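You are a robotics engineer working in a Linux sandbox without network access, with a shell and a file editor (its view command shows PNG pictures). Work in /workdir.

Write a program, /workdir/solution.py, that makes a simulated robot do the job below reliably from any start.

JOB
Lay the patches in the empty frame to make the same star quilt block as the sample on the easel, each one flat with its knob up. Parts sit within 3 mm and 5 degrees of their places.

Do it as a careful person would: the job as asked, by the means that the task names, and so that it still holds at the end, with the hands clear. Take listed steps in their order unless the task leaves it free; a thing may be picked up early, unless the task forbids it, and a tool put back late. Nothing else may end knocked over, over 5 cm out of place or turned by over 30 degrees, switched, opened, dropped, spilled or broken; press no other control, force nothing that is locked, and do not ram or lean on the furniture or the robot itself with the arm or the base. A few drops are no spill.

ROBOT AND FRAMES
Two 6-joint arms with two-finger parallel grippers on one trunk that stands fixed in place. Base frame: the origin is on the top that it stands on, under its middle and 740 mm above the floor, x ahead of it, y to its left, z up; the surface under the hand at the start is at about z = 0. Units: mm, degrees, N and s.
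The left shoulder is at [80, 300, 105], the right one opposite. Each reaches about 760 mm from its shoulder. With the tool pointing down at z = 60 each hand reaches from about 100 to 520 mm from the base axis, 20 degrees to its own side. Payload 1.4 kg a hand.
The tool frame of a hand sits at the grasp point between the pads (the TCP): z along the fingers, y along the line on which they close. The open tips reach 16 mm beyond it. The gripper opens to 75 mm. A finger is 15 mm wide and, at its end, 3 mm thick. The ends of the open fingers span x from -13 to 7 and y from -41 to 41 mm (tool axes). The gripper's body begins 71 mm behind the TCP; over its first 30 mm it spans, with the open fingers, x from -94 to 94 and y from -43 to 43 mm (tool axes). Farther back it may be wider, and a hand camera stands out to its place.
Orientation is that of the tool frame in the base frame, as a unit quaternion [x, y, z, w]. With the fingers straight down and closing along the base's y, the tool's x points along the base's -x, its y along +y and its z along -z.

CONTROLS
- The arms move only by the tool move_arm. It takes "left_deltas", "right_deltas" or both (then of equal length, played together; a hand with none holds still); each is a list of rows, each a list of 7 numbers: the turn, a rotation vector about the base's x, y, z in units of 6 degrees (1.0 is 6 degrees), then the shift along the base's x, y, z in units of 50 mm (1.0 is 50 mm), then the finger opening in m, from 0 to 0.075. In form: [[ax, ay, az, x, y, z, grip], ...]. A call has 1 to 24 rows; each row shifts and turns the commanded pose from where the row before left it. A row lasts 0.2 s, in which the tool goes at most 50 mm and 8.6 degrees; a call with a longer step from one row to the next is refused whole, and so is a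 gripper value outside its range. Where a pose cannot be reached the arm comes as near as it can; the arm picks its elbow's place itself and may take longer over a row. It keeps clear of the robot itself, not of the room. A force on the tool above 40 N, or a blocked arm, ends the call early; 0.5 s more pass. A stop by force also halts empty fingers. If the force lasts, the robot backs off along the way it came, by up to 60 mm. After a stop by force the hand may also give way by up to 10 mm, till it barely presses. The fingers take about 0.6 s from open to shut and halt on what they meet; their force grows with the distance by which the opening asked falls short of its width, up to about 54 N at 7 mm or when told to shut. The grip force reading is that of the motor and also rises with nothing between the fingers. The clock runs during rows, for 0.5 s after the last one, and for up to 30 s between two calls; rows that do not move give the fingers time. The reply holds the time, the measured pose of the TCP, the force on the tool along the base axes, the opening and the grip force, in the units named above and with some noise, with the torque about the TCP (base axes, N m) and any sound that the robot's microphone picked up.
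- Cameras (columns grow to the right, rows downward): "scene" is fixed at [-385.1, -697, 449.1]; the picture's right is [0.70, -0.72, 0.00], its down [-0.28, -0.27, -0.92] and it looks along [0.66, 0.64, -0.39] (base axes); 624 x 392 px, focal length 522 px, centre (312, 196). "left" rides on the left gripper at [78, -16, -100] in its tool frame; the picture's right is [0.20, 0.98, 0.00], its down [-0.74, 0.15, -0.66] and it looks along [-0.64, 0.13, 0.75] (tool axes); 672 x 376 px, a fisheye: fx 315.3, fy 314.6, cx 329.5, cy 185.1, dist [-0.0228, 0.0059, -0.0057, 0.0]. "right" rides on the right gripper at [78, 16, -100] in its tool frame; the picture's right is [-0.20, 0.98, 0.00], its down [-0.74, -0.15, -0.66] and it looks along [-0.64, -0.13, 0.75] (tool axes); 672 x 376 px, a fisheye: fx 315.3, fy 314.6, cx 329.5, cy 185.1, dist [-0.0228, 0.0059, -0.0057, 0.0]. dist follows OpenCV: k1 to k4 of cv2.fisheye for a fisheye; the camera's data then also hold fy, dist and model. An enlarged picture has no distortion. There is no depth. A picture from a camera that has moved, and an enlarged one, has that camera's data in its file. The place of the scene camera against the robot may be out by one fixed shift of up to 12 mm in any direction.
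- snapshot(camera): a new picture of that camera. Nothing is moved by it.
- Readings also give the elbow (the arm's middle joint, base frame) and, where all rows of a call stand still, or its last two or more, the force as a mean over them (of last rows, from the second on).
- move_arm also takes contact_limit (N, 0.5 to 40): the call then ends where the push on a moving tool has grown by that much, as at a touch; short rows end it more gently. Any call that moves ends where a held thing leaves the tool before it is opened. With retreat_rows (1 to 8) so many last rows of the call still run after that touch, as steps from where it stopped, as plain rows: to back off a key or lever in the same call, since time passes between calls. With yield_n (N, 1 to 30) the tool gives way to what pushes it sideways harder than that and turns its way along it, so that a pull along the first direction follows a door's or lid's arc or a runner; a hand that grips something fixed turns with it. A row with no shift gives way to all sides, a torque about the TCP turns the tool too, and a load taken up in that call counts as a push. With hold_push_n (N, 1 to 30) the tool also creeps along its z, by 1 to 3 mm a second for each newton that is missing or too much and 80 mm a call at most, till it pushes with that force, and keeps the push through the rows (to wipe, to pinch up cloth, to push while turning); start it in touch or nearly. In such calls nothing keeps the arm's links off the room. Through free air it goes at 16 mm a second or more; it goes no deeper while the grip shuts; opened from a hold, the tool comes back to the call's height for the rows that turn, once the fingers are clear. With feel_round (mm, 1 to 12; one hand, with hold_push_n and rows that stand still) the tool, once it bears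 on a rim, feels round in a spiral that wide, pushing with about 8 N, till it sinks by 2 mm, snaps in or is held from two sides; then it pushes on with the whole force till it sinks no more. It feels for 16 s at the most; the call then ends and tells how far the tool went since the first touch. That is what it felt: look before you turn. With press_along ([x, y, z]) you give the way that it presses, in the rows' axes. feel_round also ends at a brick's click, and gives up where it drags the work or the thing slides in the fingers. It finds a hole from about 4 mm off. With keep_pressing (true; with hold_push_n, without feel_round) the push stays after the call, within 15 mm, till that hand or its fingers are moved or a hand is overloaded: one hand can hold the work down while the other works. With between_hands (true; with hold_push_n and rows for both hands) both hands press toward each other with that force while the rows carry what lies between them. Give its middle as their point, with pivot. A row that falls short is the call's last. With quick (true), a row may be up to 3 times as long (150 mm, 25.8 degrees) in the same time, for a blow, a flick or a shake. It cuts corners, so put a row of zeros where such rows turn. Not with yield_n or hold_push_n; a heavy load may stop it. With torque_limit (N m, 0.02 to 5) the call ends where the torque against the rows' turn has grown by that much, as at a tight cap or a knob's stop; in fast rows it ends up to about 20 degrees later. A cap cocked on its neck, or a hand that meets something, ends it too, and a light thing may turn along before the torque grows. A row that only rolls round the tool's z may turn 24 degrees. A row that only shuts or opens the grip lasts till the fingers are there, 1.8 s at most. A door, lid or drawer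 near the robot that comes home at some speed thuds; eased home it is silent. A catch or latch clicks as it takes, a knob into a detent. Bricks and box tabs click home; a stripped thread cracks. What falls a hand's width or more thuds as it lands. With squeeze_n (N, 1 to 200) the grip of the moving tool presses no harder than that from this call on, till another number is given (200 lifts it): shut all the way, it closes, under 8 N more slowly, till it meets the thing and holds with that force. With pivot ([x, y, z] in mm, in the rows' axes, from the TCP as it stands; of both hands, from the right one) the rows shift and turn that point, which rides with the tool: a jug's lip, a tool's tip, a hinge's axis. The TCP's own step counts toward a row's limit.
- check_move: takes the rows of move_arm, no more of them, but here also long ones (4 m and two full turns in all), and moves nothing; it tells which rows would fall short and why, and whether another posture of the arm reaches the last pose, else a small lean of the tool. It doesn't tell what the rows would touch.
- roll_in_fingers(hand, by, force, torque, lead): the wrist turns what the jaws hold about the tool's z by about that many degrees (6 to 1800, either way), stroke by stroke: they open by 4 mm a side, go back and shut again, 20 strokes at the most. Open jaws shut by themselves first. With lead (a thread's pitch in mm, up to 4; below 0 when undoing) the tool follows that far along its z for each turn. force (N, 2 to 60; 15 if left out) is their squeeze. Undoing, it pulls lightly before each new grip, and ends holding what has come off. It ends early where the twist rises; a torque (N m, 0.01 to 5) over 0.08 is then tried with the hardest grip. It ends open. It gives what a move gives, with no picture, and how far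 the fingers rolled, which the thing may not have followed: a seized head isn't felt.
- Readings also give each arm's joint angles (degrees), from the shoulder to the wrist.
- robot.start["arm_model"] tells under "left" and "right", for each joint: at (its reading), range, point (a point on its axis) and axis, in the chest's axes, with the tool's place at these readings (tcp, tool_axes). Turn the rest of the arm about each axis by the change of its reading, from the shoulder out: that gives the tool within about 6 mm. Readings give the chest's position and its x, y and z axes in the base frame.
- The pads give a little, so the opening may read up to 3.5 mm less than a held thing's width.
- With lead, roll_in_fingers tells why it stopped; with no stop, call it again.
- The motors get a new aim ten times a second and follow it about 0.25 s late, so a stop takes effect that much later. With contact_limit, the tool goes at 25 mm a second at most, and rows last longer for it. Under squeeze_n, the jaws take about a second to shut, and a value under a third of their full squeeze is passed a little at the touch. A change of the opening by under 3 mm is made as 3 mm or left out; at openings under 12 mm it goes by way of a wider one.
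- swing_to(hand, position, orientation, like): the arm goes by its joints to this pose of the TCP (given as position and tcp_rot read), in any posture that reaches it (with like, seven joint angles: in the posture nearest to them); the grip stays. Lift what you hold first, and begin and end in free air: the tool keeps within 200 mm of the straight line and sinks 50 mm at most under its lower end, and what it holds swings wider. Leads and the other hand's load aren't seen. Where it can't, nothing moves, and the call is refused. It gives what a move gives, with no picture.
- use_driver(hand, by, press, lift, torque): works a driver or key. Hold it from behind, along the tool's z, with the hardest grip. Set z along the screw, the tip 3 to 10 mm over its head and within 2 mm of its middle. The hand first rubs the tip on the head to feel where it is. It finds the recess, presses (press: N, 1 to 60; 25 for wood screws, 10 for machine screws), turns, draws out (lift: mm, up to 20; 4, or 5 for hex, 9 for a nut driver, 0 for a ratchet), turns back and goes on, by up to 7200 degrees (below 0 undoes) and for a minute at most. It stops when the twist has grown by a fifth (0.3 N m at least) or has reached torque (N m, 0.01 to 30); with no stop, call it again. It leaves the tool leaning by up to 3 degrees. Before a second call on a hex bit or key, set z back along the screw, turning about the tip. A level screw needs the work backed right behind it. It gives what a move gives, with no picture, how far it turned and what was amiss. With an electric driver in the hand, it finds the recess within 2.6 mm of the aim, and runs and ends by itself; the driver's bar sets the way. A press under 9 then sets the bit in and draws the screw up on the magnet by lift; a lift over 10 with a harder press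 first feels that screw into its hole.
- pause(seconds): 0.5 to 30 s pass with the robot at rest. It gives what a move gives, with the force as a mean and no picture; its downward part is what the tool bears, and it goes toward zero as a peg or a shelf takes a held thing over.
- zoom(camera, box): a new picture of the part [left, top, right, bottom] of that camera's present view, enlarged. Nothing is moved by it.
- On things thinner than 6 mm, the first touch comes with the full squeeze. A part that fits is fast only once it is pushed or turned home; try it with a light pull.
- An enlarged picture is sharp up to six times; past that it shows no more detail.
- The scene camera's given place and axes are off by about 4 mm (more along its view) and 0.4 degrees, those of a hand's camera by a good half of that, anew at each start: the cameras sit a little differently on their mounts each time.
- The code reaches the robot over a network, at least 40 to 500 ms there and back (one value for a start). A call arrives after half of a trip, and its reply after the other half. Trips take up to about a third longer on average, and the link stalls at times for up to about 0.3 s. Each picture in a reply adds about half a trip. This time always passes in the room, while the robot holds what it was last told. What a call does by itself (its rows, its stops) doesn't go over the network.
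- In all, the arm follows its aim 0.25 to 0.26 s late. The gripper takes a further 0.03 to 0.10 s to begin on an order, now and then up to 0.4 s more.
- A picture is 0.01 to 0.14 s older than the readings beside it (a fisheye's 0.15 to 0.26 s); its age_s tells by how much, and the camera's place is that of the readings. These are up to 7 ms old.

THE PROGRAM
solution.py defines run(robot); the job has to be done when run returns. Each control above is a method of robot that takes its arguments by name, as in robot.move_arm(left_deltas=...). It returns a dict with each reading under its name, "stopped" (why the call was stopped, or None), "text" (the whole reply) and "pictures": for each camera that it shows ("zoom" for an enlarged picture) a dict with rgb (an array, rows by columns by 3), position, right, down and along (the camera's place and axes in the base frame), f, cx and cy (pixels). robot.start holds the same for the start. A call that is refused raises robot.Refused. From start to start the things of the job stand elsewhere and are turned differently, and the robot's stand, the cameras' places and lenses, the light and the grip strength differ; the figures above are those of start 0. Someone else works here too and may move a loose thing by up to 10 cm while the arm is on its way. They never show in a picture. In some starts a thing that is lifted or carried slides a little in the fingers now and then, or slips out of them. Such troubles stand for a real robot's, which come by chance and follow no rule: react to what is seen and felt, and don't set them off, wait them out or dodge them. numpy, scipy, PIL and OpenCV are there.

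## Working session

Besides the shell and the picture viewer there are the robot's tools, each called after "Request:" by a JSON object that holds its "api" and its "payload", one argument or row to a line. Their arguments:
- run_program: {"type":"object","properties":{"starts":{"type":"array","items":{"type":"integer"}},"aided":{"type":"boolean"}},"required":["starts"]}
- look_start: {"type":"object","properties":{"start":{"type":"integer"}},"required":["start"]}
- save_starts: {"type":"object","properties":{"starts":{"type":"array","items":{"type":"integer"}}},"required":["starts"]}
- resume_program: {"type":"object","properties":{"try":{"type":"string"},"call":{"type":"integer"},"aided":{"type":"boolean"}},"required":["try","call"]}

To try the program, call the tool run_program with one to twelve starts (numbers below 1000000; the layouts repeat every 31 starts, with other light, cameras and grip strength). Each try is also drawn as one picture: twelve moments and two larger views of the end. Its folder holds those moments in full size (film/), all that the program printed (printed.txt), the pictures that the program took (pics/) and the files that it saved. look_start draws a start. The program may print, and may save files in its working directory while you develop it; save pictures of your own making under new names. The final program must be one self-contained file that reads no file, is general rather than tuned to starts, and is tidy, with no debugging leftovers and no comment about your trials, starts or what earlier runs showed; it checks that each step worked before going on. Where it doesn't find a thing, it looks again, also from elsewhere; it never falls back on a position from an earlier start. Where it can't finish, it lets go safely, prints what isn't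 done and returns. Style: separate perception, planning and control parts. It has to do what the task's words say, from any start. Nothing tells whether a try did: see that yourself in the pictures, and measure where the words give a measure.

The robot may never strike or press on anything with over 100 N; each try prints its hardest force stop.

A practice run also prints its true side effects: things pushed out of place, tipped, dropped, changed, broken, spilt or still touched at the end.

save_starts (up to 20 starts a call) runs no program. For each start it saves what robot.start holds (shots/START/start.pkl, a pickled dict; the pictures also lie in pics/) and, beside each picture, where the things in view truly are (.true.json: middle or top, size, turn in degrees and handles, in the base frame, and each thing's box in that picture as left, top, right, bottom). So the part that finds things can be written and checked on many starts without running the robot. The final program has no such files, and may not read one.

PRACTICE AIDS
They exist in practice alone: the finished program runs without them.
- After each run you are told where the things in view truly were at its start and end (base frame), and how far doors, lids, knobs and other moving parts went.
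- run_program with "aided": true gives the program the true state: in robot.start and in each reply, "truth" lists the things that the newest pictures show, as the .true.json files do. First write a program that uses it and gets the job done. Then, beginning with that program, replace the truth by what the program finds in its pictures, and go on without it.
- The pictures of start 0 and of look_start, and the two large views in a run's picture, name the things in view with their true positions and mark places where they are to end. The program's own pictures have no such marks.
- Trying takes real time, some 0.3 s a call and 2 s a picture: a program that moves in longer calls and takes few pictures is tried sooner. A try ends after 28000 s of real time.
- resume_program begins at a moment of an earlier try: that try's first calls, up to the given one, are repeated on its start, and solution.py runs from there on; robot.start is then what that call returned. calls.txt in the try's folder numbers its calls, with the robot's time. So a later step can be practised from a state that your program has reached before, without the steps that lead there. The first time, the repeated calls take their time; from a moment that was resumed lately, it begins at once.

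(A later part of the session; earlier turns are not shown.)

```bash
cd /workdir && ls -la . src dev && wc -l src/* && cat src/a_base.py src/b_things.py
```

```text
.:
total 104
drwxr-xr-x  8 agent agent  4096 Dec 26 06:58 .
drwxr-xr-x 22 root  root   4096 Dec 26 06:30 ..
drwxr-xr-x  2 agent agent  4096 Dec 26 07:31 dev
drwxr-xr-x  2 agent agent  4096 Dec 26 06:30 pics
drwxr-xr-x 15 agent agent  4096 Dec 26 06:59 runs
drwxr-xr-x 33 agent agent  4096 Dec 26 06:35 shots
-rw-r--r--  1 agent agent 69860 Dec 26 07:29 solution.py
drwxr-xr-x  2 agent agent  4096 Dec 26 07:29 src
drwxr-xr-x  3 agent agent  4096 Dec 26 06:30 start0

dev:
total 3120
drwxr-xr-x 2 agent agent   4096 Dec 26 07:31 .
drwxr-xr-x 8 agent agent   4096 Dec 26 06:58 ..
-rw-r--r-- 1 agent agent   1078 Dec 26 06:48 an1.py
-rw-r--r-- 1 agent agent    841 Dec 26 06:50 an2.py
-rw-r--r-- 1 agent agent    457 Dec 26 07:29 build.py
-rw-r--r-- 1 agent agent   6948 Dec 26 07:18 chart1.pkl
-rw-r--r-- 1 agent agent   6784 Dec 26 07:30 chart11.pkl
-rw-r--r-- 1 agent agent   6948 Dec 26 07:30 chart13.pkl
-rw-r--r-- 1 agent agent   6948 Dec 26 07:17 chart14.pkl
-rw-r--r-- 1 agent agent   6948 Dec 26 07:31 chart20.pkl
-rw-r--r-- 1 agent agent   6948 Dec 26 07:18 chart4.pkl
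-rw-r--r-- 1 agent agent 262084 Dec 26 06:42 err14.pkl
-rw-r--r-- 1 agent agent   1995 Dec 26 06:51 exp_lib.py
-rw-r--r-- 1 agent agent   1316 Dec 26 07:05 fing.py
-rw-r--r-- 1 agent agent   1157 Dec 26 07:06 fing2.py
-rw-r--r-- 1 agent agent   3482 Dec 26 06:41 fit0.py
-rw-r--r-- 1 agent agent    393 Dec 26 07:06 hue.py
-rw-r--r-- 1 agent agent   1502 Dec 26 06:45 kin.py
-rw-r--r-- 1 agent agent    925 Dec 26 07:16 lay.py
-rw-r--r-- 1 agent agent   4408 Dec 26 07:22 lib.py
-rw-r--r-- 1 agent agent 466189 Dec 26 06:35 m0.jpg
-rw-r--r-- 1 agent agent 464450 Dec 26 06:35 m12.jpg
-rw-r--r-- 1 agent agent 487147 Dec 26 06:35 m18.jpg
-rw-r--r-- 1 agent agent 495304 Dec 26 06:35 m24.jpg
-rw-r--r-- 1 agent agent 116915 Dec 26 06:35 m30.jpg
-rw-r--r-- 1 agent agent 521718 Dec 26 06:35 m6.jpg
-rw-r--r-- 1 agent agent    528 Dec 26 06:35 mont.py
-rw-r--r-- 1 agent agent  82470 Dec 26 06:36 pos.png
-rw-r--r-- 1 agent agent    921 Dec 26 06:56 reach.py
-rw-r--r-- 1 agent agent   2239 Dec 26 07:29 rec.py
-rw-r--r-- 1 agent agent    624 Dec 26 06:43 sheet.py
-rw-r--r-- 1 agent agent   1527 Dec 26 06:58 survey_only.py
-rw-r--r-- 1 agent agent  94082 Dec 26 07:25 t.jpg
-rw-r--r-- 1 agent agent    277 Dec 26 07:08 t1.py
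-rw-r--r-- 1 agent agent    676 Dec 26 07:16 t10.py
-rw-r--r-- 1 agent agent   1990 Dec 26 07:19 t11.py
-rw-r--r-- 1 agent agent   1778 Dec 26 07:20 t12.py
-rw-r--r-- 1 agent agent    330 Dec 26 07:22 t13.py
-rw-r--r-- 1 agent agent   1656 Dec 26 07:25 t14.py
-rw-r--r-- 1 agent agent   1052 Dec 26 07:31 t15.py
-rw-r--r-- 1 agent agent    354 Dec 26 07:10 t2.py
-rw-r--r-- 1 agent agent    520 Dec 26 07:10 t3.py
-rw-r--r-- 1 agent agent    486 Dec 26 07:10 t4.py
-rw-r--r-- 1 agent agent    688 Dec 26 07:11 t5.py
-rw-r--r-- 1 agent agent    355 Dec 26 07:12 t5b.py
-rw-r--r-- 1 agent agent   1998 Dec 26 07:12 t6.py
-rw-r--r-- 1 agent agent    556 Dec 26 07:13 t7.py
-rw-r--r-- 1 agent agent    606 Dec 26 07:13 t8.py
-rw-r--r-- 1 agent agent    276 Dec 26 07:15 t9.py

src:
total 88
drwxr-xr-x 2 agent agent  4096 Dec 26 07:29 .
drwxr-xr-x 8 agent agent  4096 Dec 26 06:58 ..
-rw-r--r-- 1 agent agent  9237 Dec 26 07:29 a_base.py
-rw-r--r-- 1 agent agent  5059 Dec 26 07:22 b_things.py
-rw-r--r-- 1 agent agent 14777 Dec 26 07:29 c_see.py
-rw-r--r-- 1 agent agent 14994 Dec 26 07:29 d_find.py
-rw-r--r-- 1 agent agent  7948 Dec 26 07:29 e_plan.py
-rw-r--r-- 1 agent agent  4966 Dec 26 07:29 f_control.py
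-rw-r--r-- 1 agent agent 10697 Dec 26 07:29 g_job.py
  222 src/a_base.py
  123 src/b_things.py
  282 src/c_see.py
  301 src/d_find.py
  177 src/e_plan.py
  112 src/f_control.py
  222 src/g_job.py
 1439 total
"""Lay the quilt patches in the empty frame so that they match the sample on the easel.

The hand cameras survey the table, which also calibrates both arms. Each patch is then taken by
its knob, measured in the hand, lined up with its place by sight and lowered. The outer ring goes
in first, against the frame's walls, which leaves the widest gap for the centre.

Parts: geometry, perception, planning, control, the job. Lengths are in mm; poses are 4 x 4.
"""
import itertools
from dataclasses import dataclass, field

import cv2
import numpy as np
from scipy.optimize import least_squares, linear_sum_assignment, minimize
from scipy.spatial.transform import Rotation

# ======================================================================================
# Geometry
# ======================================================================================

DEG = np.pi / 180
HANDS = ("left", "right")
TOOL_DOWN = np.diag([-1.0, 1.0, -1.0])


def rot(vector):
    return cv2.Rodrigues(np.asarray(vector, float))[0]


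def rot_vector(matrix):
    return Rotation.from_matrix(matrix).as_rotvec()


def pose_of(turn=None, place=(0, 0, 0)):
    pose = np.eye(4)
    if turn is not None:
        pose[:3, :3] = turn
    pose[:3, 3] = place
    return pose


def flat_pose(x, y, yaw, z=0.0):
    return pose_of(rot([0, 0, yaw]), (x, y, z))


def inverse(pose):
    return pose_of(pose[:3, :3].T, -pose[:3, :3].T @ pose[:3, 3])


def apply(pose, points):
    return np.asarray(points, float) @ pose[:3, :3].T + pose[:3, 3]


def shifted(pose, by):
    return pose_of(pose[:3, :3], pose[:3, 3] + by)


def raised(pose, by):
    return shifted(pose, (0, 0, by))


def nudged(pose, step):
    """The pose shifted by step[:3] and turned about its own origin by step[3:] (outer axes)."""
    return pose_of(rot(step[3:]) @ pose[:3, :3], pose[:3, 3] + step[:3])


def difference(pose, other):
    """The step that nudges other onto pose."""
    return np.r_[pose[:3, 3] - other[:3, 3], rot_vector(pose[:3, :3] @ other[:3, :3].T)]


def wrap(angle, period=2 * np.pi):
    return (angle + period / 2) % period - period / 2


def yaw_of(pose):
    return np.arctan2(pose[1, 0] - pose[0, 1], pose[0, 0] + pose[1, 1])


def tilt_of(pose):
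    return np.arccos(np.clip(pose[2, 2], -1, 1))


def levelled(pose, z):
    return flat_pose(pose[0, 3], pose[1, 3], yaw_of(pose), z)


def distance(pose, other):
    return float(np.hypot(*(pose[:2, 3] - other[:2, 3])))


def tool_turn(yaw, lean=0.0):
    """Fingers down, camera looking along yaw, fingertips swung that way by lean."""
    return rot([0, 0, yaw]) @ rot([0, -lean, 0]) @ TOOL_DOWN


class Kinematics:
    """One arm's joints, and how the true hand differs from what its motors read."""

    JOINTS = [0, 1, 3, 4, 5, 6]
    SQUARE = np.array([0, 0, 90, 0, 90, 0]) * DEG
    # Expected size of the errors: joint zeros, sag of the pitch joints, camera shift and turn.
    ERROR_SIZES = np.r_[np.array([1, 1.5, 1.5, 2.5, 2.5, 2.5]) * DEG, [0.4 * DEG] * 4,
                        [2.0] * 3, [0.3 * DEG] * 3]

    def __init__(self, start, hand):
        model, chest = start["arm_model"][hand], np.array(start["chest position"])
        self.known = np.array(model["at"])[self.JOINTS] * DEG
        self.limits = np.array(model["range"])[self.JOINTS] * DEG
        self.points = np.array(model["point"])[self.JOINTS] + chest
        axes = np.array(model["axis"])[self.JOINTS]
        self.axes = axes / np.linalg.norm(axes, axis=1)[:, None]
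        turn = Rotation.from_matrix(np.array(model["tool_axes"]).T).as_matrix()
        self.tool = pose_of(turn, np.array(model["tcp"]) + chest)
        self.errors = np.zeros(len(self.ERROR_SIZES))

        tool, points, axes = self.chain(self.SQUARE)
        self.base = points[0, :2]
        self.signs = np.sign(axes[range(6), [2, 1, 1, 1, 2, 0]])
        wrist = np.r_[points[4, 0], points[5, 1:]]
        self.square_turn = tool[:3, :3]
        self.wrist_in_tool = apply(inverse(tool), wrist)
        self.shoulder = np.array([points[1, 0] - self.base[0], points[1, 2]])
        self.upper_arm = points[2, 2] - points[1, 2]
        self.forearm = (points[3] - points[2])[::2]
        self.wrist_link = wrist[0] - points[3, 0]

    def chain(self, joints):
        """The tool's pose, and a point on each joint's axis with that axis."""
        link, points, axes = np.eye(4), [], []
        for point, axis, angle in zip(self.points, self.axes, joints - self.known):
            points.append(apply(link, point))
            axes.append(link[:3, :3] @ axis)
            turn = rot(axis * angle)
            link = link @ pose_of(turn, point - turn @ point)
        return link @ self.tool, np.array(points), np.array(axes)

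    def solve(self, tool):
        """The joint angles for poses, elbow up; beyond reach the elbow comes out straight."""
        x, y, z = np.moveaxis(tool[..., :3, :3] @ self.wrist_in_tool + tool[..., :3, 3], -1, 0)
        x, y = x - self.base[0], y - self.base[1]
        azimuth = np.arctan2(y, x)
        m = np.moveaxis(tool[..., :3, :3] @ self.square_turn.T, (-2, -1), (0, 1))
        radial = np.cos(azimuth) * m[0] + np.sin(azimuth) * m[1]
        across = np.cos(azimuth) * m[1] - np.sin(azimuth) * m[0]
        pitch, swing = np.arctan2(-m[2, 0], radial[0]), np.arcsin(np.clip(across[0], -1, 1))
        roll = np.arctan2(-across[2], across[1])
        ahead = np.hypot(x, y) - self.wrist_link * np.cos(pitch) - self.shoulder[0]
        up = z + self.wrist_link * np.sin(pitch) - self.shoulder[1]
        first, second = self.upper_arm, np.hypot(*self.forearm)
        cosine = (ahead ** 2 + up ** 2 - first ** 2 - second ** 2) / (2 * first * second)
        bend = np.arccos(np.clip(cosine, -1, 1))
        shoulder = np.arctan2(ahead, up) - np.arctan2(second * np.sin(bend),
                                                      first + second * np.cos(bend))
        elbow = bend - np.arctan2(*self.forearm)
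        angles = np.stack([azimuth, shoulder, elbow, pitch - shoulder - elbow, swing, roll], -1)
        return self.SQUARE + self.signs * angles

    def room(self, joints):
        """How far the tightest joint is from its end, or the elbow from straight."""
        straight = joints[..., 2] - self.SQUARE[2] + np.arctan2(*self.forearm) - 15 * DEG
        ends = np.minimum(joints - self.limits[:, 0], self.limits[:, 1] - joints)
        return np.minimum(ends.min(-1), straight)

    def offsets(self, joints, errors=None):
        """True minus read joint angles: fixed zeros, and sag that grows with each load's lever."""
        errors = self.errors if errors is None else errors
        upper = joints[1]
        fore = upper + joints[2] - np.pi / 2
        hand = np.cos(fore + joints[3])
        sag = errors[6:10]
        return errors[:6] + [0, sag[0] * np.sin(upper) + sag[1] * np.cos(fore),
                             sag[2] * np.cos(fore), sag[3] * hand, 0, 0]

    def correction(self, joints, errors=None):
        """What takes a pose as read at these joint angles to the true one."""
        true = self.chain(joints + self.offsets(joints, errors))[0]
        return true @ inverse(self.chain(joints)[0])

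    def camera_pose(self, joints, read, errors=None):
        errors = self.errors if errors is None else errors
        return self.correction(joints, errors) @ read @ pose_of(rot(errors[13:]), errors[10:13])

    def joints_for(self, tool):
        """The joint readings at which the hand truly has this pose."""
        joints = self.solve(tool)
        return joints - self.offsets(joints)

    def reading_for(self, tool):
        return inverse(self.correction(self.joints_for(tool))) @ tool

    def polar(self, azimuth, radius, z, roll=0.0, lean=0.0):
        """A tool pose about the arm's own axis; angles in degrees, positive toward the other arm."""
        inward = -np.sign(self.base[1]) * DEG
        x, y = self.base + radius * np.array([np.cos(azimuth * inward), np.sin(azimuth * inward)])
        return pose_of(tool_turn((azimuth + roll) * inward, lean * DEG), (x, y, z))

    def to_polar(self, tool):
        """Azimuth, radius, height, roll about the vertical and the lean that is left."""
        out = tool[:2, 3] - self.base
        azimuth = np.arctan2(out[1], out[0])
        turn = rot([0, 0, -azimuth]) @ tool[:3, :3] @ TOOL_DOWN
        roll = yaw_of(turn)
        lean = rot_vector(turn @ rot([0, 0, -roll]))
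        return np.r_[azimuth, np.hypot(*out), tool[2, 3], roll, lean[:2]]

    def from_polar(self, values):
        azimuth, radius, z, roll = values[:4]
        turn = rot([0, 0, azimuth]) @ rot(np.r_[values[4:], 0]) @ rot([0, 0, roll]) @ TOOL_DOWN
        x, y = self.base + radius * np.array([np.cos(azimuth), np.sin(azimuth)])
        return pose_of(turn, (x, y, z))



    def eased(self, reading):
        """The pose with the least extra tilt, outward or inward, that brings it within reach."""
        out = reading[:2, 3] - self.base
        axis = np.r_[0, 0, 0, out[1], -out[0], 0] / np.hypot(*out)
        for tilt in sorted(np.arange(-20, 40, 0.5) * DEG, key=abs):
            if self.room(self.solve(nudged(reading, tilt * axis))) > 1.5 * DEG:
                return nudged(reading, tilt * axis)
        return reading

# ======================================================================================
# The things
# ======================================================================================

CELL = 45.0
THICKNESS = 8.0
KNOB_RADIUS, KNOB_TOP = 6.0, 22.0
FLOOR, RAIL_TOP = 8.0, 14.0
INNER, OUTER = 90.5, 108.5


def square(half):
    return half * np.array([[-1.0, -1.0], [1.0, -1.0], [1.0, 1.0], [-1.0, 1.0]])


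def circle(radius, count=12):
    angles = np.arange(count) * 2 * np.pi / count
    return radius * np.c_[np.cos(angles), np.sin(angles)]


def at_height(points, z):
    return np.c_[points, np.full(len(points), z)]


def sides(outline):
    """Start, end and outward normal of each side of an anticlockwise outline."""
    ends = np.roll(outline, -1, axis=0)
    along = ends - outline
    return outline, ends, along[:, ::-1] * [1, -1] / np.linalg.norm(along, axis=1)[:, None]


def outside_by(outline, points):
    """How far points lie beyond the sides of a convex outline (below zero: inside)."""
    starts, _, normals = sides(outline)
    return (points[:, :2] @ normals.T - (starts * normals).sum(1)).max(1)


def prism(outline, bottom, top):
    """An upright convex solid as half-spaces (normal, offset)."""
    starts, _, normals = sides(outline)
    walls = np.c_[normals, np.zeros(len(normals)), (starts * normals).sum(1)]
    return np.vstack([walls, [0, 0, 1, top], [0, 0, -1, -bottom]])


def grid(half, step):
    line = np.arange(-half, half + step / 2, step)
    return np.stack(np.meshgrid(line, line), -1).reshape(-1, 2)


class PatchShape:
    """A flat piece; its origin is on its underside, under the knob."""

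    def __init__(self, outline, symmetry):
        self.outline = np.array(outline, float)
        self.period = 2 * np.pi / symmetry
        self.radius = np.linalg.norm(self.outline, axis=1).max()
        self.top, self.rounding = THICKNESS, 0.5
        self.walls = [(*side, 0.0) for side in zip(*sides(self.outline))]
        self.solids = [prism(self.outline, 0.3, THICKNESS - 0.3),
                       prism(circle(KNOB_RADIUS + 1.0), THICKNESS, KNOB_TOP + 1.0)]
        self.corners = np.vstack([at_height(self.outline, 0), at_height(self.outline, THICKNESS)])
        self.knob = np.vstack([at_height(circle(KNOB_RADIUS), z) for z in (THICKNESS, KNOB_TOP)])
        points = grid(self.radius, self.radius / 14)
        self.face = at_height(points[outside_by(self.outline, points) < -2.5], THICKNESS)


class FrameShape:
    """Four rails round a floor; its origin is on the table, under its middle."""

    def __init__(self):
        self.period = np.pi / 2
        self.radius = OUTER * np.sqrt(2)
        self.top, self.rounding = RAIL_TOP, 0.6
        self.outline = square(OUTER)
        self.walls = [(*side, 0.0) for side in zip(*sides(square(OUTER)))]
        self.walls += [(*side, FLOOR) for side in zip(*sides(square(INNER)[::-1]))]
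        rail = np.array([[INNER, -OUTER], [OUTER, -OUTER], [OUTER, OUTER], [INNER, OUTER]])
        turns = [rot([0, 0, k * np.pi / 2])[:2, :2] for k in range(4)]
        self.solids = [prism(rail @ turn.T, 0.3, RAIL_TOP - 0.3) for turn in turns]
        along = np.linspace(-OUTER + 8, OUTER - 8, 45)
        across = (INNER + OUTER) / 2 + np.resize([-5, 0, 5], len(along))
        self.face = at_height(np.vstack([np.c_[across, along] @ turn.T for turn in turns]), RAIL_TOP)


POINT = PatchShape([[-12.68, -12.68], [30.61, -12.68], [-12.68, 30.61]], 1)
SHAPES = {"centre": PatchShape(square(44.5), 4),
          "corner": PatchShape(square(22.0), 4),
          "large": PatchShape([[-43.79, -18.14], [43.79, -18.14], [0.0, 25.65]], 1),
          "blue": POINT, "green": POINT, "frame": FrameShape()}
COUNTS = {"centre": 1, "corner": 4, "large": 4, "blue": 4, "green": 4}


def star_places():
    """The kind and the pose in the frame of each patch of the block; None for a star's point."""
    middle = 1.5 * CELL
    places = [("centre", flat_pose(0, 0, 0, FLOOR))]
    for side in range(4):
        turn = flat_pose(0, 0, side * np.pi / 2, FLOOR)
        inset = 13.18
        places += [("corner", turn @ flat_pose(middle, middle, 0)),
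                   ("large", turn @ flat_pose(2 * CELL - 18.64, 0, np.pi / 2)),
                   (None, turn @ flat_pose(CELL + inset, inset - CELL, 0)),
                   (None, turn @ flat_pose(CELL + inset, CELL - inset, -np.pi / 2))]
    return places


# The hand in tool axes: a finger's tip and root (y counted from its pad), and the gripper's body.
FINGER = (np.array([[8, 0, 16], [8, 4, 16], [-3, -0.5, 16], [-3, 4, 16], [-17, -0.5, 5],
                    [8, 9, -12], [8, 0, -12], [-26, -0.5, -12]]),
          np.array([[8, 6, -2], [8, 0, -2], [-20, -0.5, -2], [8, 28, -50], [8, 28, -72],
                    [8, 0, -72], [-46, -0.5, -40], [-30, 24, -60]]))
HAND_BODY = np.array([[x, y, z] for x, z in ((-30, -66), (12, -66), (12, -125)) for y in (-50, 50)])


@dataclass(eq=False)
class Thing:
    kind: str
    pose: np.ndarray

    @property
    def shape(self):
        return SHAPES[self.kind]
```

```bash
cd /workdir && cat src/c_see.py
```

```text
# ======================================================================================
# Perception: pictures, and fitting a shape to its edges
# ======================================================================================

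# Hue and its tolerance in degrees, then the least and the greatest strength of the tint.
COLOURS = {"centre": (30, 20, 0.3, 9), "corner": (84, 18, 0.17, 9), "large": (0, 180, 0, 0.22),
           "blue": (268, 35, 0.2, 9), "green": (140, 28, 0.18, 9), "knob": (58, 34, 0.1, 9),
           "frame": (54, 18, 0.22, 9), "any": (0, 180, 0.2, 9)}


class Picture:
    """An undistorted picture of a hand camera, with the camera's pose as read and as believed."""

    def __init__(self, shot, arm, tool, opening):
        self.lab = cv2.cvtColor(shot["rgb"].astype(np.float32) / 255, cv2.COLOR_RGB2LAB)
        self.lab = cv2.GaussianBlur(self.lab, (0, 0), 0.7)
        self.cast = np.zeros(2)
        tints = self.tints(self.lab[::8, ::8].reshape(-1, 3))
        self.cast = np.median(tints[np.linalg.norm(tints, axis=1) < 0.3], axis=0)
        self.focal = shot["f"]
        self.centre = np.array([shot["cx"], shot["cy"]]) - 0.5
        axes = Rotation.from_matrix(np.c_[shot["right"], shot["down"], shot["along"]])
        self.read = self.pose = pose_of(axes.as_matrix(), shot["position"])
        self.arm, self.joints, self.reading = arm, arm.solve(tool), tool
        self.hidden = np.zeros(self.lab.shape[:2], np.uint8)
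        for side, part in itertools.product((-1, 1), FINGER):
            self.hide(apply(tool, (part + [0, opening / 2, 0]) * [1, side, 1]))
        self.hide(apply(tool, HAND_BODY))
        self.recalibrate()

    def recalibrate(self):
        self.pose = self.arm.camera_pose(self.joints, self.read)
        self.tool = self.arm.correction(self.joints) @ self.reading

    @property
    def eye(self):
        return self.pose[:3, 3]

    def tints(self, colours):
        """Colourfulness as a 2-vector that does not depend on brightness or the camera's cast."""
        return colours[..., 1:] / (colours[..., :1] + 16) - self.cast

    def has_colour(self, colours, name, faint=False):
        tints = self.tints(colours)
        hue, width, weakest, strongest = COLOURS[name]
        strength = np.linalg.norm(tints, axis=-1)
        off = abs(wrap(np.arctan2(tints[..., 1], tints[..., 0]) / DEG - hue, 360))
        weakest = 0.5 * weakest if faint else weakest
        return (off <= width) & (strength >= weakest) & (strength < strongest)

    def to_camera(self, points):
        return (points - self.eye) @ self.pose[:3, :3]

    def project(self, points):
        seen = self.to_camera(points)
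        return self.focal * seen[..., :2] / np.maximum(seen[..., 2:], 1.0) + self.centre

    def hide(self, corners):
        hull = cv2.convexHull(self.project(corners).round().astype(np.int32))
        cv2.fillConvexPoly(self.hidden, hull, 1)

    def sample(self, pixels):
        """The colours at these pixels, and which of them are in the picture and not hidden."""
        flat = pixels.reshape(-1, pixels.shape[-2], 2).astype(np.float32)
        colours = cv2.remap(self.lab, flat, None, cv2.INTER_LINEAR, borderMode=cv2.BORDER_REPLICATE)
        hidden = cv2.remap(self.hidden, flat, None, cv2.INTER_NEAREST, borderValue=1)
        return colours.reshape(*pixels.shape[:-1], 3), hidden.reshape(pixels.shape[:-1]) == 0

    def colours_at(self, points, things=()):
        """The colours of those points that are in plain view."""
        if not len(points):
            return np.zeros((0, 3))
        colours, shown = self.sample(self.project(points))
        return colours[shown & ~covered(self.eye, points, things)]

    def from_above(self, plane, half, step=1.0):
        """Colours and visibility on a square of a plane; rows follow its y and columns its x."""
        size = len(np.arange(-half, half + step / 2, step))
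        points = apply(plane, at_height(grid(half, step), 0)).reshape(size, size, 3)
        return self.sample(self.project(points))


def covered(eye, points, things):
    """Which points lie behind a solid of these things, seen from the eye."""
    result = np.zeros(len(points), bool)
    for thing in things:
        local = inverse(thing.pose)
        start = apply(local, points)
        way = apply(local, eye) - start
        for solid in thing.shape.solids:
            gap, rate = solid[:, 3] - start @ solid[:, :3].T, way @ solid[:, :3].T
            crossing = gap / np.where(abs(rate) < 1e-9, 1e-9, rate)
            enters = np.where(rate <= -1e-9, crossing, 0).max(1)
            leaves = np.where(rate > -1e-9, crossing, 1).min(1)
            result |= leaves - enters > 0.004
    return result


OUTLINE, CREASE, FOOT = range(3)


class Edges:
    """Points on the visible edges of a thing: its top's outline and the foot of near sides."""

    def __init__(self, picture, thing, others):
        shape, eye = thing.shape, apply(inverse(thing.pose), picture.eye)
        lines = []
        for wall, (start, end, normal, foot) in enumerate(shape.walls):
            length = np.linalg.norm(end - start)
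            shares = np.linspace(1.5, length - 1.5, int(np.clip(length / 2, 20, 70))) / length
            line = start + shares[:, None] * (end - start)
            # The edges are rounded: each is seen where the line of sight grazes it.
            sight = np.array([(eye[:2] - start) @ normal, eye[2] - shape.top])
            grazed = np.array([sight[1], -sight[0]]) / np.linalg.norm(sight)
            seen = [(OUTLINE, shape.top - shape.rounding, grazed)] if sight[0] <= 0 else [
                (CREASE, shape.top - shape.rounding, [0.7, 0.7]), (FOOT, foot + shape.rounding, grazed)]
            for role, z, (out, up) in seen:
                lines.append((wall, role, at_height(line + shape.rounding * (out - 1) * normal,
                                                    z + shape.rounding * up)))
        self.wall = np.concatenate([[wall] * len(line) for wall, _, line in lines])
        self.role = np.concatenate([[role] * len(line) for _, role, line in lines])
        self.local = np.vstack([line for _, _, line in lines])
        outward = at_height(np.array([wall[2] for wall in shape.walls])[self.wall], 0)
        points, outward = apply(thing.pose, self.local), outward @ thing.pose[:3, :3].T
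        up = thing.pose[:3, 2]

        pixels = picture.project(points)
        along = picture.project(points + np.cross(up, outward)) - pixels
        normals = along[:, ::-1] * [1, -1] / (np.linalg.norm(along, axis=1)[:, None] + 1e-9)
        across = ((picture.project(points + outward) - pixels) * normals).sum(1)
        self.normals = normals * np.sign(across)[:, None]
        self.side_width = abs(((picture.project(points + 6 * up) - pixels) * normals).sum(1))
        self.count = len(points)
        shown = picture.sample(pixels)[1] & (picture.to_camera(points)[:, 2] > 20)
        shown &= ~covered(picture.eye, points + 0.8 * outward, [thing])
        shown &= ~covered(picture.eye, points, others)
        for name in ("wall", "role", "local", "normals", "side_width"):
            setattr(self, name, getattr(self, name)[shown])
        self.picture = picture
        self.move_to(thing.pose)

    def move_to(self, pose):
        """Set the points' pixels, and their slopes: pixels along the normal per step of the pose."""
        picture, points = self.picture, apply(pose, self.local)
        seen = picture.to_camera(points)
        self.pixels = picture.project(points)
        self.scale = picture.focal / seen[:, 2]
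        depth = -(self.normals * seen[:, :2]).sum(1) / seen[:, 2]
        shift = (np.c_[self.normals, depth] * self.scale[:, None]) @ picture.pose[:3, :3].T
        self.slopes = np.c_[shift, np.cross(points - pose[:3, 3], shift)]

    def profiles(self, offsets):
        """Colours across each edge at these pixel offsets, and the change from step to step."""
        across = self.pixels[:, None] + offsets[..., None] * self.normals[:, None]
        along = (self.normals[:, ::-1] * [1, -1] * np.maximum(0.5 * self.scale, 1)[:, None])[:, None]
        colours, shown = self.picture.sample(across)
        mean = (colours + sum(self.picture.sample(across + k * along)[0] for k in (-1, 1))) / 3
        change = np.linalg.norm(np.gradient(mean, axis=1), axis=2)
        shown = cv2.erode(shown.astype(np.uint8), np.ones((1, 5), np.uint8)) > 0
        return colours, shown, change * shown


def likeness(colours, samples):
    """How well colours match a set of sample colours."""
    weights = np.array([1 / 6.0, 1 / 3.0, 1 / 3.0], np.float32)
    a, b = (colours * weights).reshape(-1, 3), (samples[::len(samples) // 100 + 1] * weights)
    squares = (a ** 2).sum(1)[:, None] + (b ** 2).sum(1) - 2 * a @ b.T
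    return (1 / (1 + np.maximum(squares, 0) / 3) ** 3).mean(1).reshape(colours.shape[:-1])


def doubt(across, height, tilt, turn, ray=None, depth=0.0):
    """A covariance for a step of a pose: level and upright mm, degrees, and mm along a ray."""
    spread = np.diag(np.square([across, across, height, tilt * DEG, tilt * DEG, turn * DEG]) + 1e-10)
    if ray is not None:
        spread[:3, :3] += np.outer(ray, ray) * depth ** 2 / (ray @ ray)
    return spread


@dataclass
class Fit:
    pose: np.ndarray
    information: np.ndarray   # what the edges alone tell about a step of the pose
    spread: np.ndarray        # the covariance that is left
    support: float            # the share of the visible outline that lies on an edge
    shown: float              # the share of the outline that is in view


def align(picture, thing, spread, others):
    """Search the poses that the spread allows for the best match of edges and colours."""
    edges = Edges(picture, thing, others)
    face = picture.colours_at(apply(thing.pose, thing.shape.face), [thing, *others])
    if thing.kind == "frame":
        face = face[picture.has_colour(face, "frame")]
    if len(edges.local) < 12 or len(face) < 5:
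        return None
    half = 30
    index = np.arange(-half, half + 1)
    reach = 2.5 * np.sqrt(np.einsum("ij,jk,ik->i", edges.slopes, spread, edges.slopes)) + 4
    step = np.maximum(reach / half, 0.4)
    colours, shown, change = edges.profiles(index * step[:, None])
    outer = edges.role != CREASE
    around = colours[outer, -10::3][shown[outer, -10::3]]
    if len(around) < 5:
        return None
    inside, outside = likeness(colours, face) + 1e-4, likeness(colours, around) + 1e-4
    odds = np.clip(np.log(inside / outside) / 2, -1, 1) * shown * (step / edges.scale)[:, None]
    intrudes = np.cumsum(np.minimum(odds, 0), 1)
    spills = np.cumsum(np.maximum(odds, 0)[:, ::-1], 1)[:, ::-1]
    region = intrudes * (edges.role != FOOT)[:, None] - spills * outer[:, None]
    change = change / np.minimum(step, 1.5)[:, None]
    evidence = change / (change + 3.0) + 0.5 * np.maximum(region, -4.0)

    # Many random poses slide toward the nearest evidence, which is sharpened as they go.
    rng, rows = np.random.default_rng(0), np.arange(len(evidence))
    root = np.linalg.cholesky(spread)
    slopes = edges.slopes @ root / step[:, None]
    appeal = np.exp(5 * (evidence - evidence.max(1, keepdims=True))) + 1e-6
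    tries = np.zeros((1, 6))

    def columns():
        return np.clip(np.rint(tries @ slopes.T).astype(int) + half, 0, 2 * half)

    for blur, fresh in ((7.0, 40), (4.0, 80), (2.5, 160), (1.5, 0), (1.0, 0)):
        tries = np.vstack([tries, 1.2 * rng.standard_normal((fresh, 6))])
        kernel = np.exp(-0.5 * ((index[:, None] - index) / blur) ** 2)
        wanted = (appeal * index) @ kernel / (appeal @ kernel)
        gain = np.linalg.solve(slopes.T @ slopes + 2 * blur ** 2 * np.eye(6), slopes.T)
        for _ in range(4):
            tries = wanted[rows, columns()] @ gain.T
    smooth = cv2.GaussianBlur(evidence, (0, 0), 0.7, sigmaY=1e-3)
    score = smooth[rows, columns()].sum(1) - 0.7 * (tries ** 2).sum(1)
    return nudged(thing.pose, root @ tries[score.argmax()])


def refine(picture, thing, prior, spread, others):
    """Settle a nearly right pose on the nearest edges, to a fraction of a pixel."""
    edges, pose = Edges(picture, thing, others), thing.pose
    if len(edges.local) < 12:
        return None
    offsets, rows = np.arange(-10, 11) * 0.5, np.arange(len(edges.local))
    line = edges.wall * 3 + edges.role
    per_line = np.bincount(line)[line]
    stiffness = np.linalg.inv(spread)
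    for width in (2.0, 1.5, 1.2):
        colours, _, change = edges.profiles(np.tile(offsets, (len(rows), 1)))
        # Blur mixes light, not lightness, so the true edge lies toward the brighter side.
        light = colours[..., 0] + 16
        change *= 2 * light / light.mean(1, keepdims=True)
        before, here, after = change[:, :-2], change[:, 1:-1], change[:, 2:]
        peaks = (here > before) & (here >= after) & (before > 0) & (after > 0)
        nearest = (peaks * here * np.exp(-0.5 * (offsets[1:-1] / width) ** 2)).argmax(1)
        a, b, c = before[rows, nearest], here[rows, nearest], after[rows, nearest]
        found = offsets[nearest + 1] + np.clip(0.25 * (a - c) / (a - 2 * b + c - 1e-9), -0.5, 0.5)
        strength = peaks[rows, nearest] * b ** 2 / (b ** 2 + 1.5 ** 2)
        # A side seen nearly edge-on merges its two edges into one.
        clear = np.where(edges.role == OUTLINE, 1, np.clip(edges.side_width / 4, 0.1, 1))
        weight = strength * clear * 20.0 / np.maximum(per_line, 15)
        step, offset = np.zeros(6), difference(pose, prior)
        for _ in range(4):
            miss = found - edges.slopes @ step
            weighted = edges.slopes.T * weight / (1 + (2 * miss / width) ** 2) ** 2
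            information = weighted @ edges.slopes
            step = np.linalg.solve(information + stiffness, weighted @ found - stiffness @ offset)
        pose = nudged(pose, step)
        edges.move_to(pose)
    on_edge = (strength > 0.3) & (abs(found - edges.slopes @ step) < 0.8 + 0.15 * edges.scale)
    tops = np.bincount(edges.wall, edges.role != FOOT, 8)
    hits = np.maximum(np.bincount(edges.wall, on_edge & (edges.role != FOOT), 8),
                      np.bincount(edges.wall, on_edge & (edges.role == FOOT), 8))
    return Fit(pose, information, np.linalg.inv(information + stiffness),
               np.minimum(hits, tops).sum() / max(tops.sum(), 1), len(rows) / edges.count)


def fit(picture, thing, spread, others=()):
    """Where the picture shows a thing that is believed to be at its pose, or None."""
    rough = thing
    for share in (1.0, 0.5, 0.1):
        rough = Thing(thing.kind, align(picture, rough, share * spread, others))
        if rough.pose is None:
            return None
    return refine(picture, rough, thing.pose, spread, others)
```

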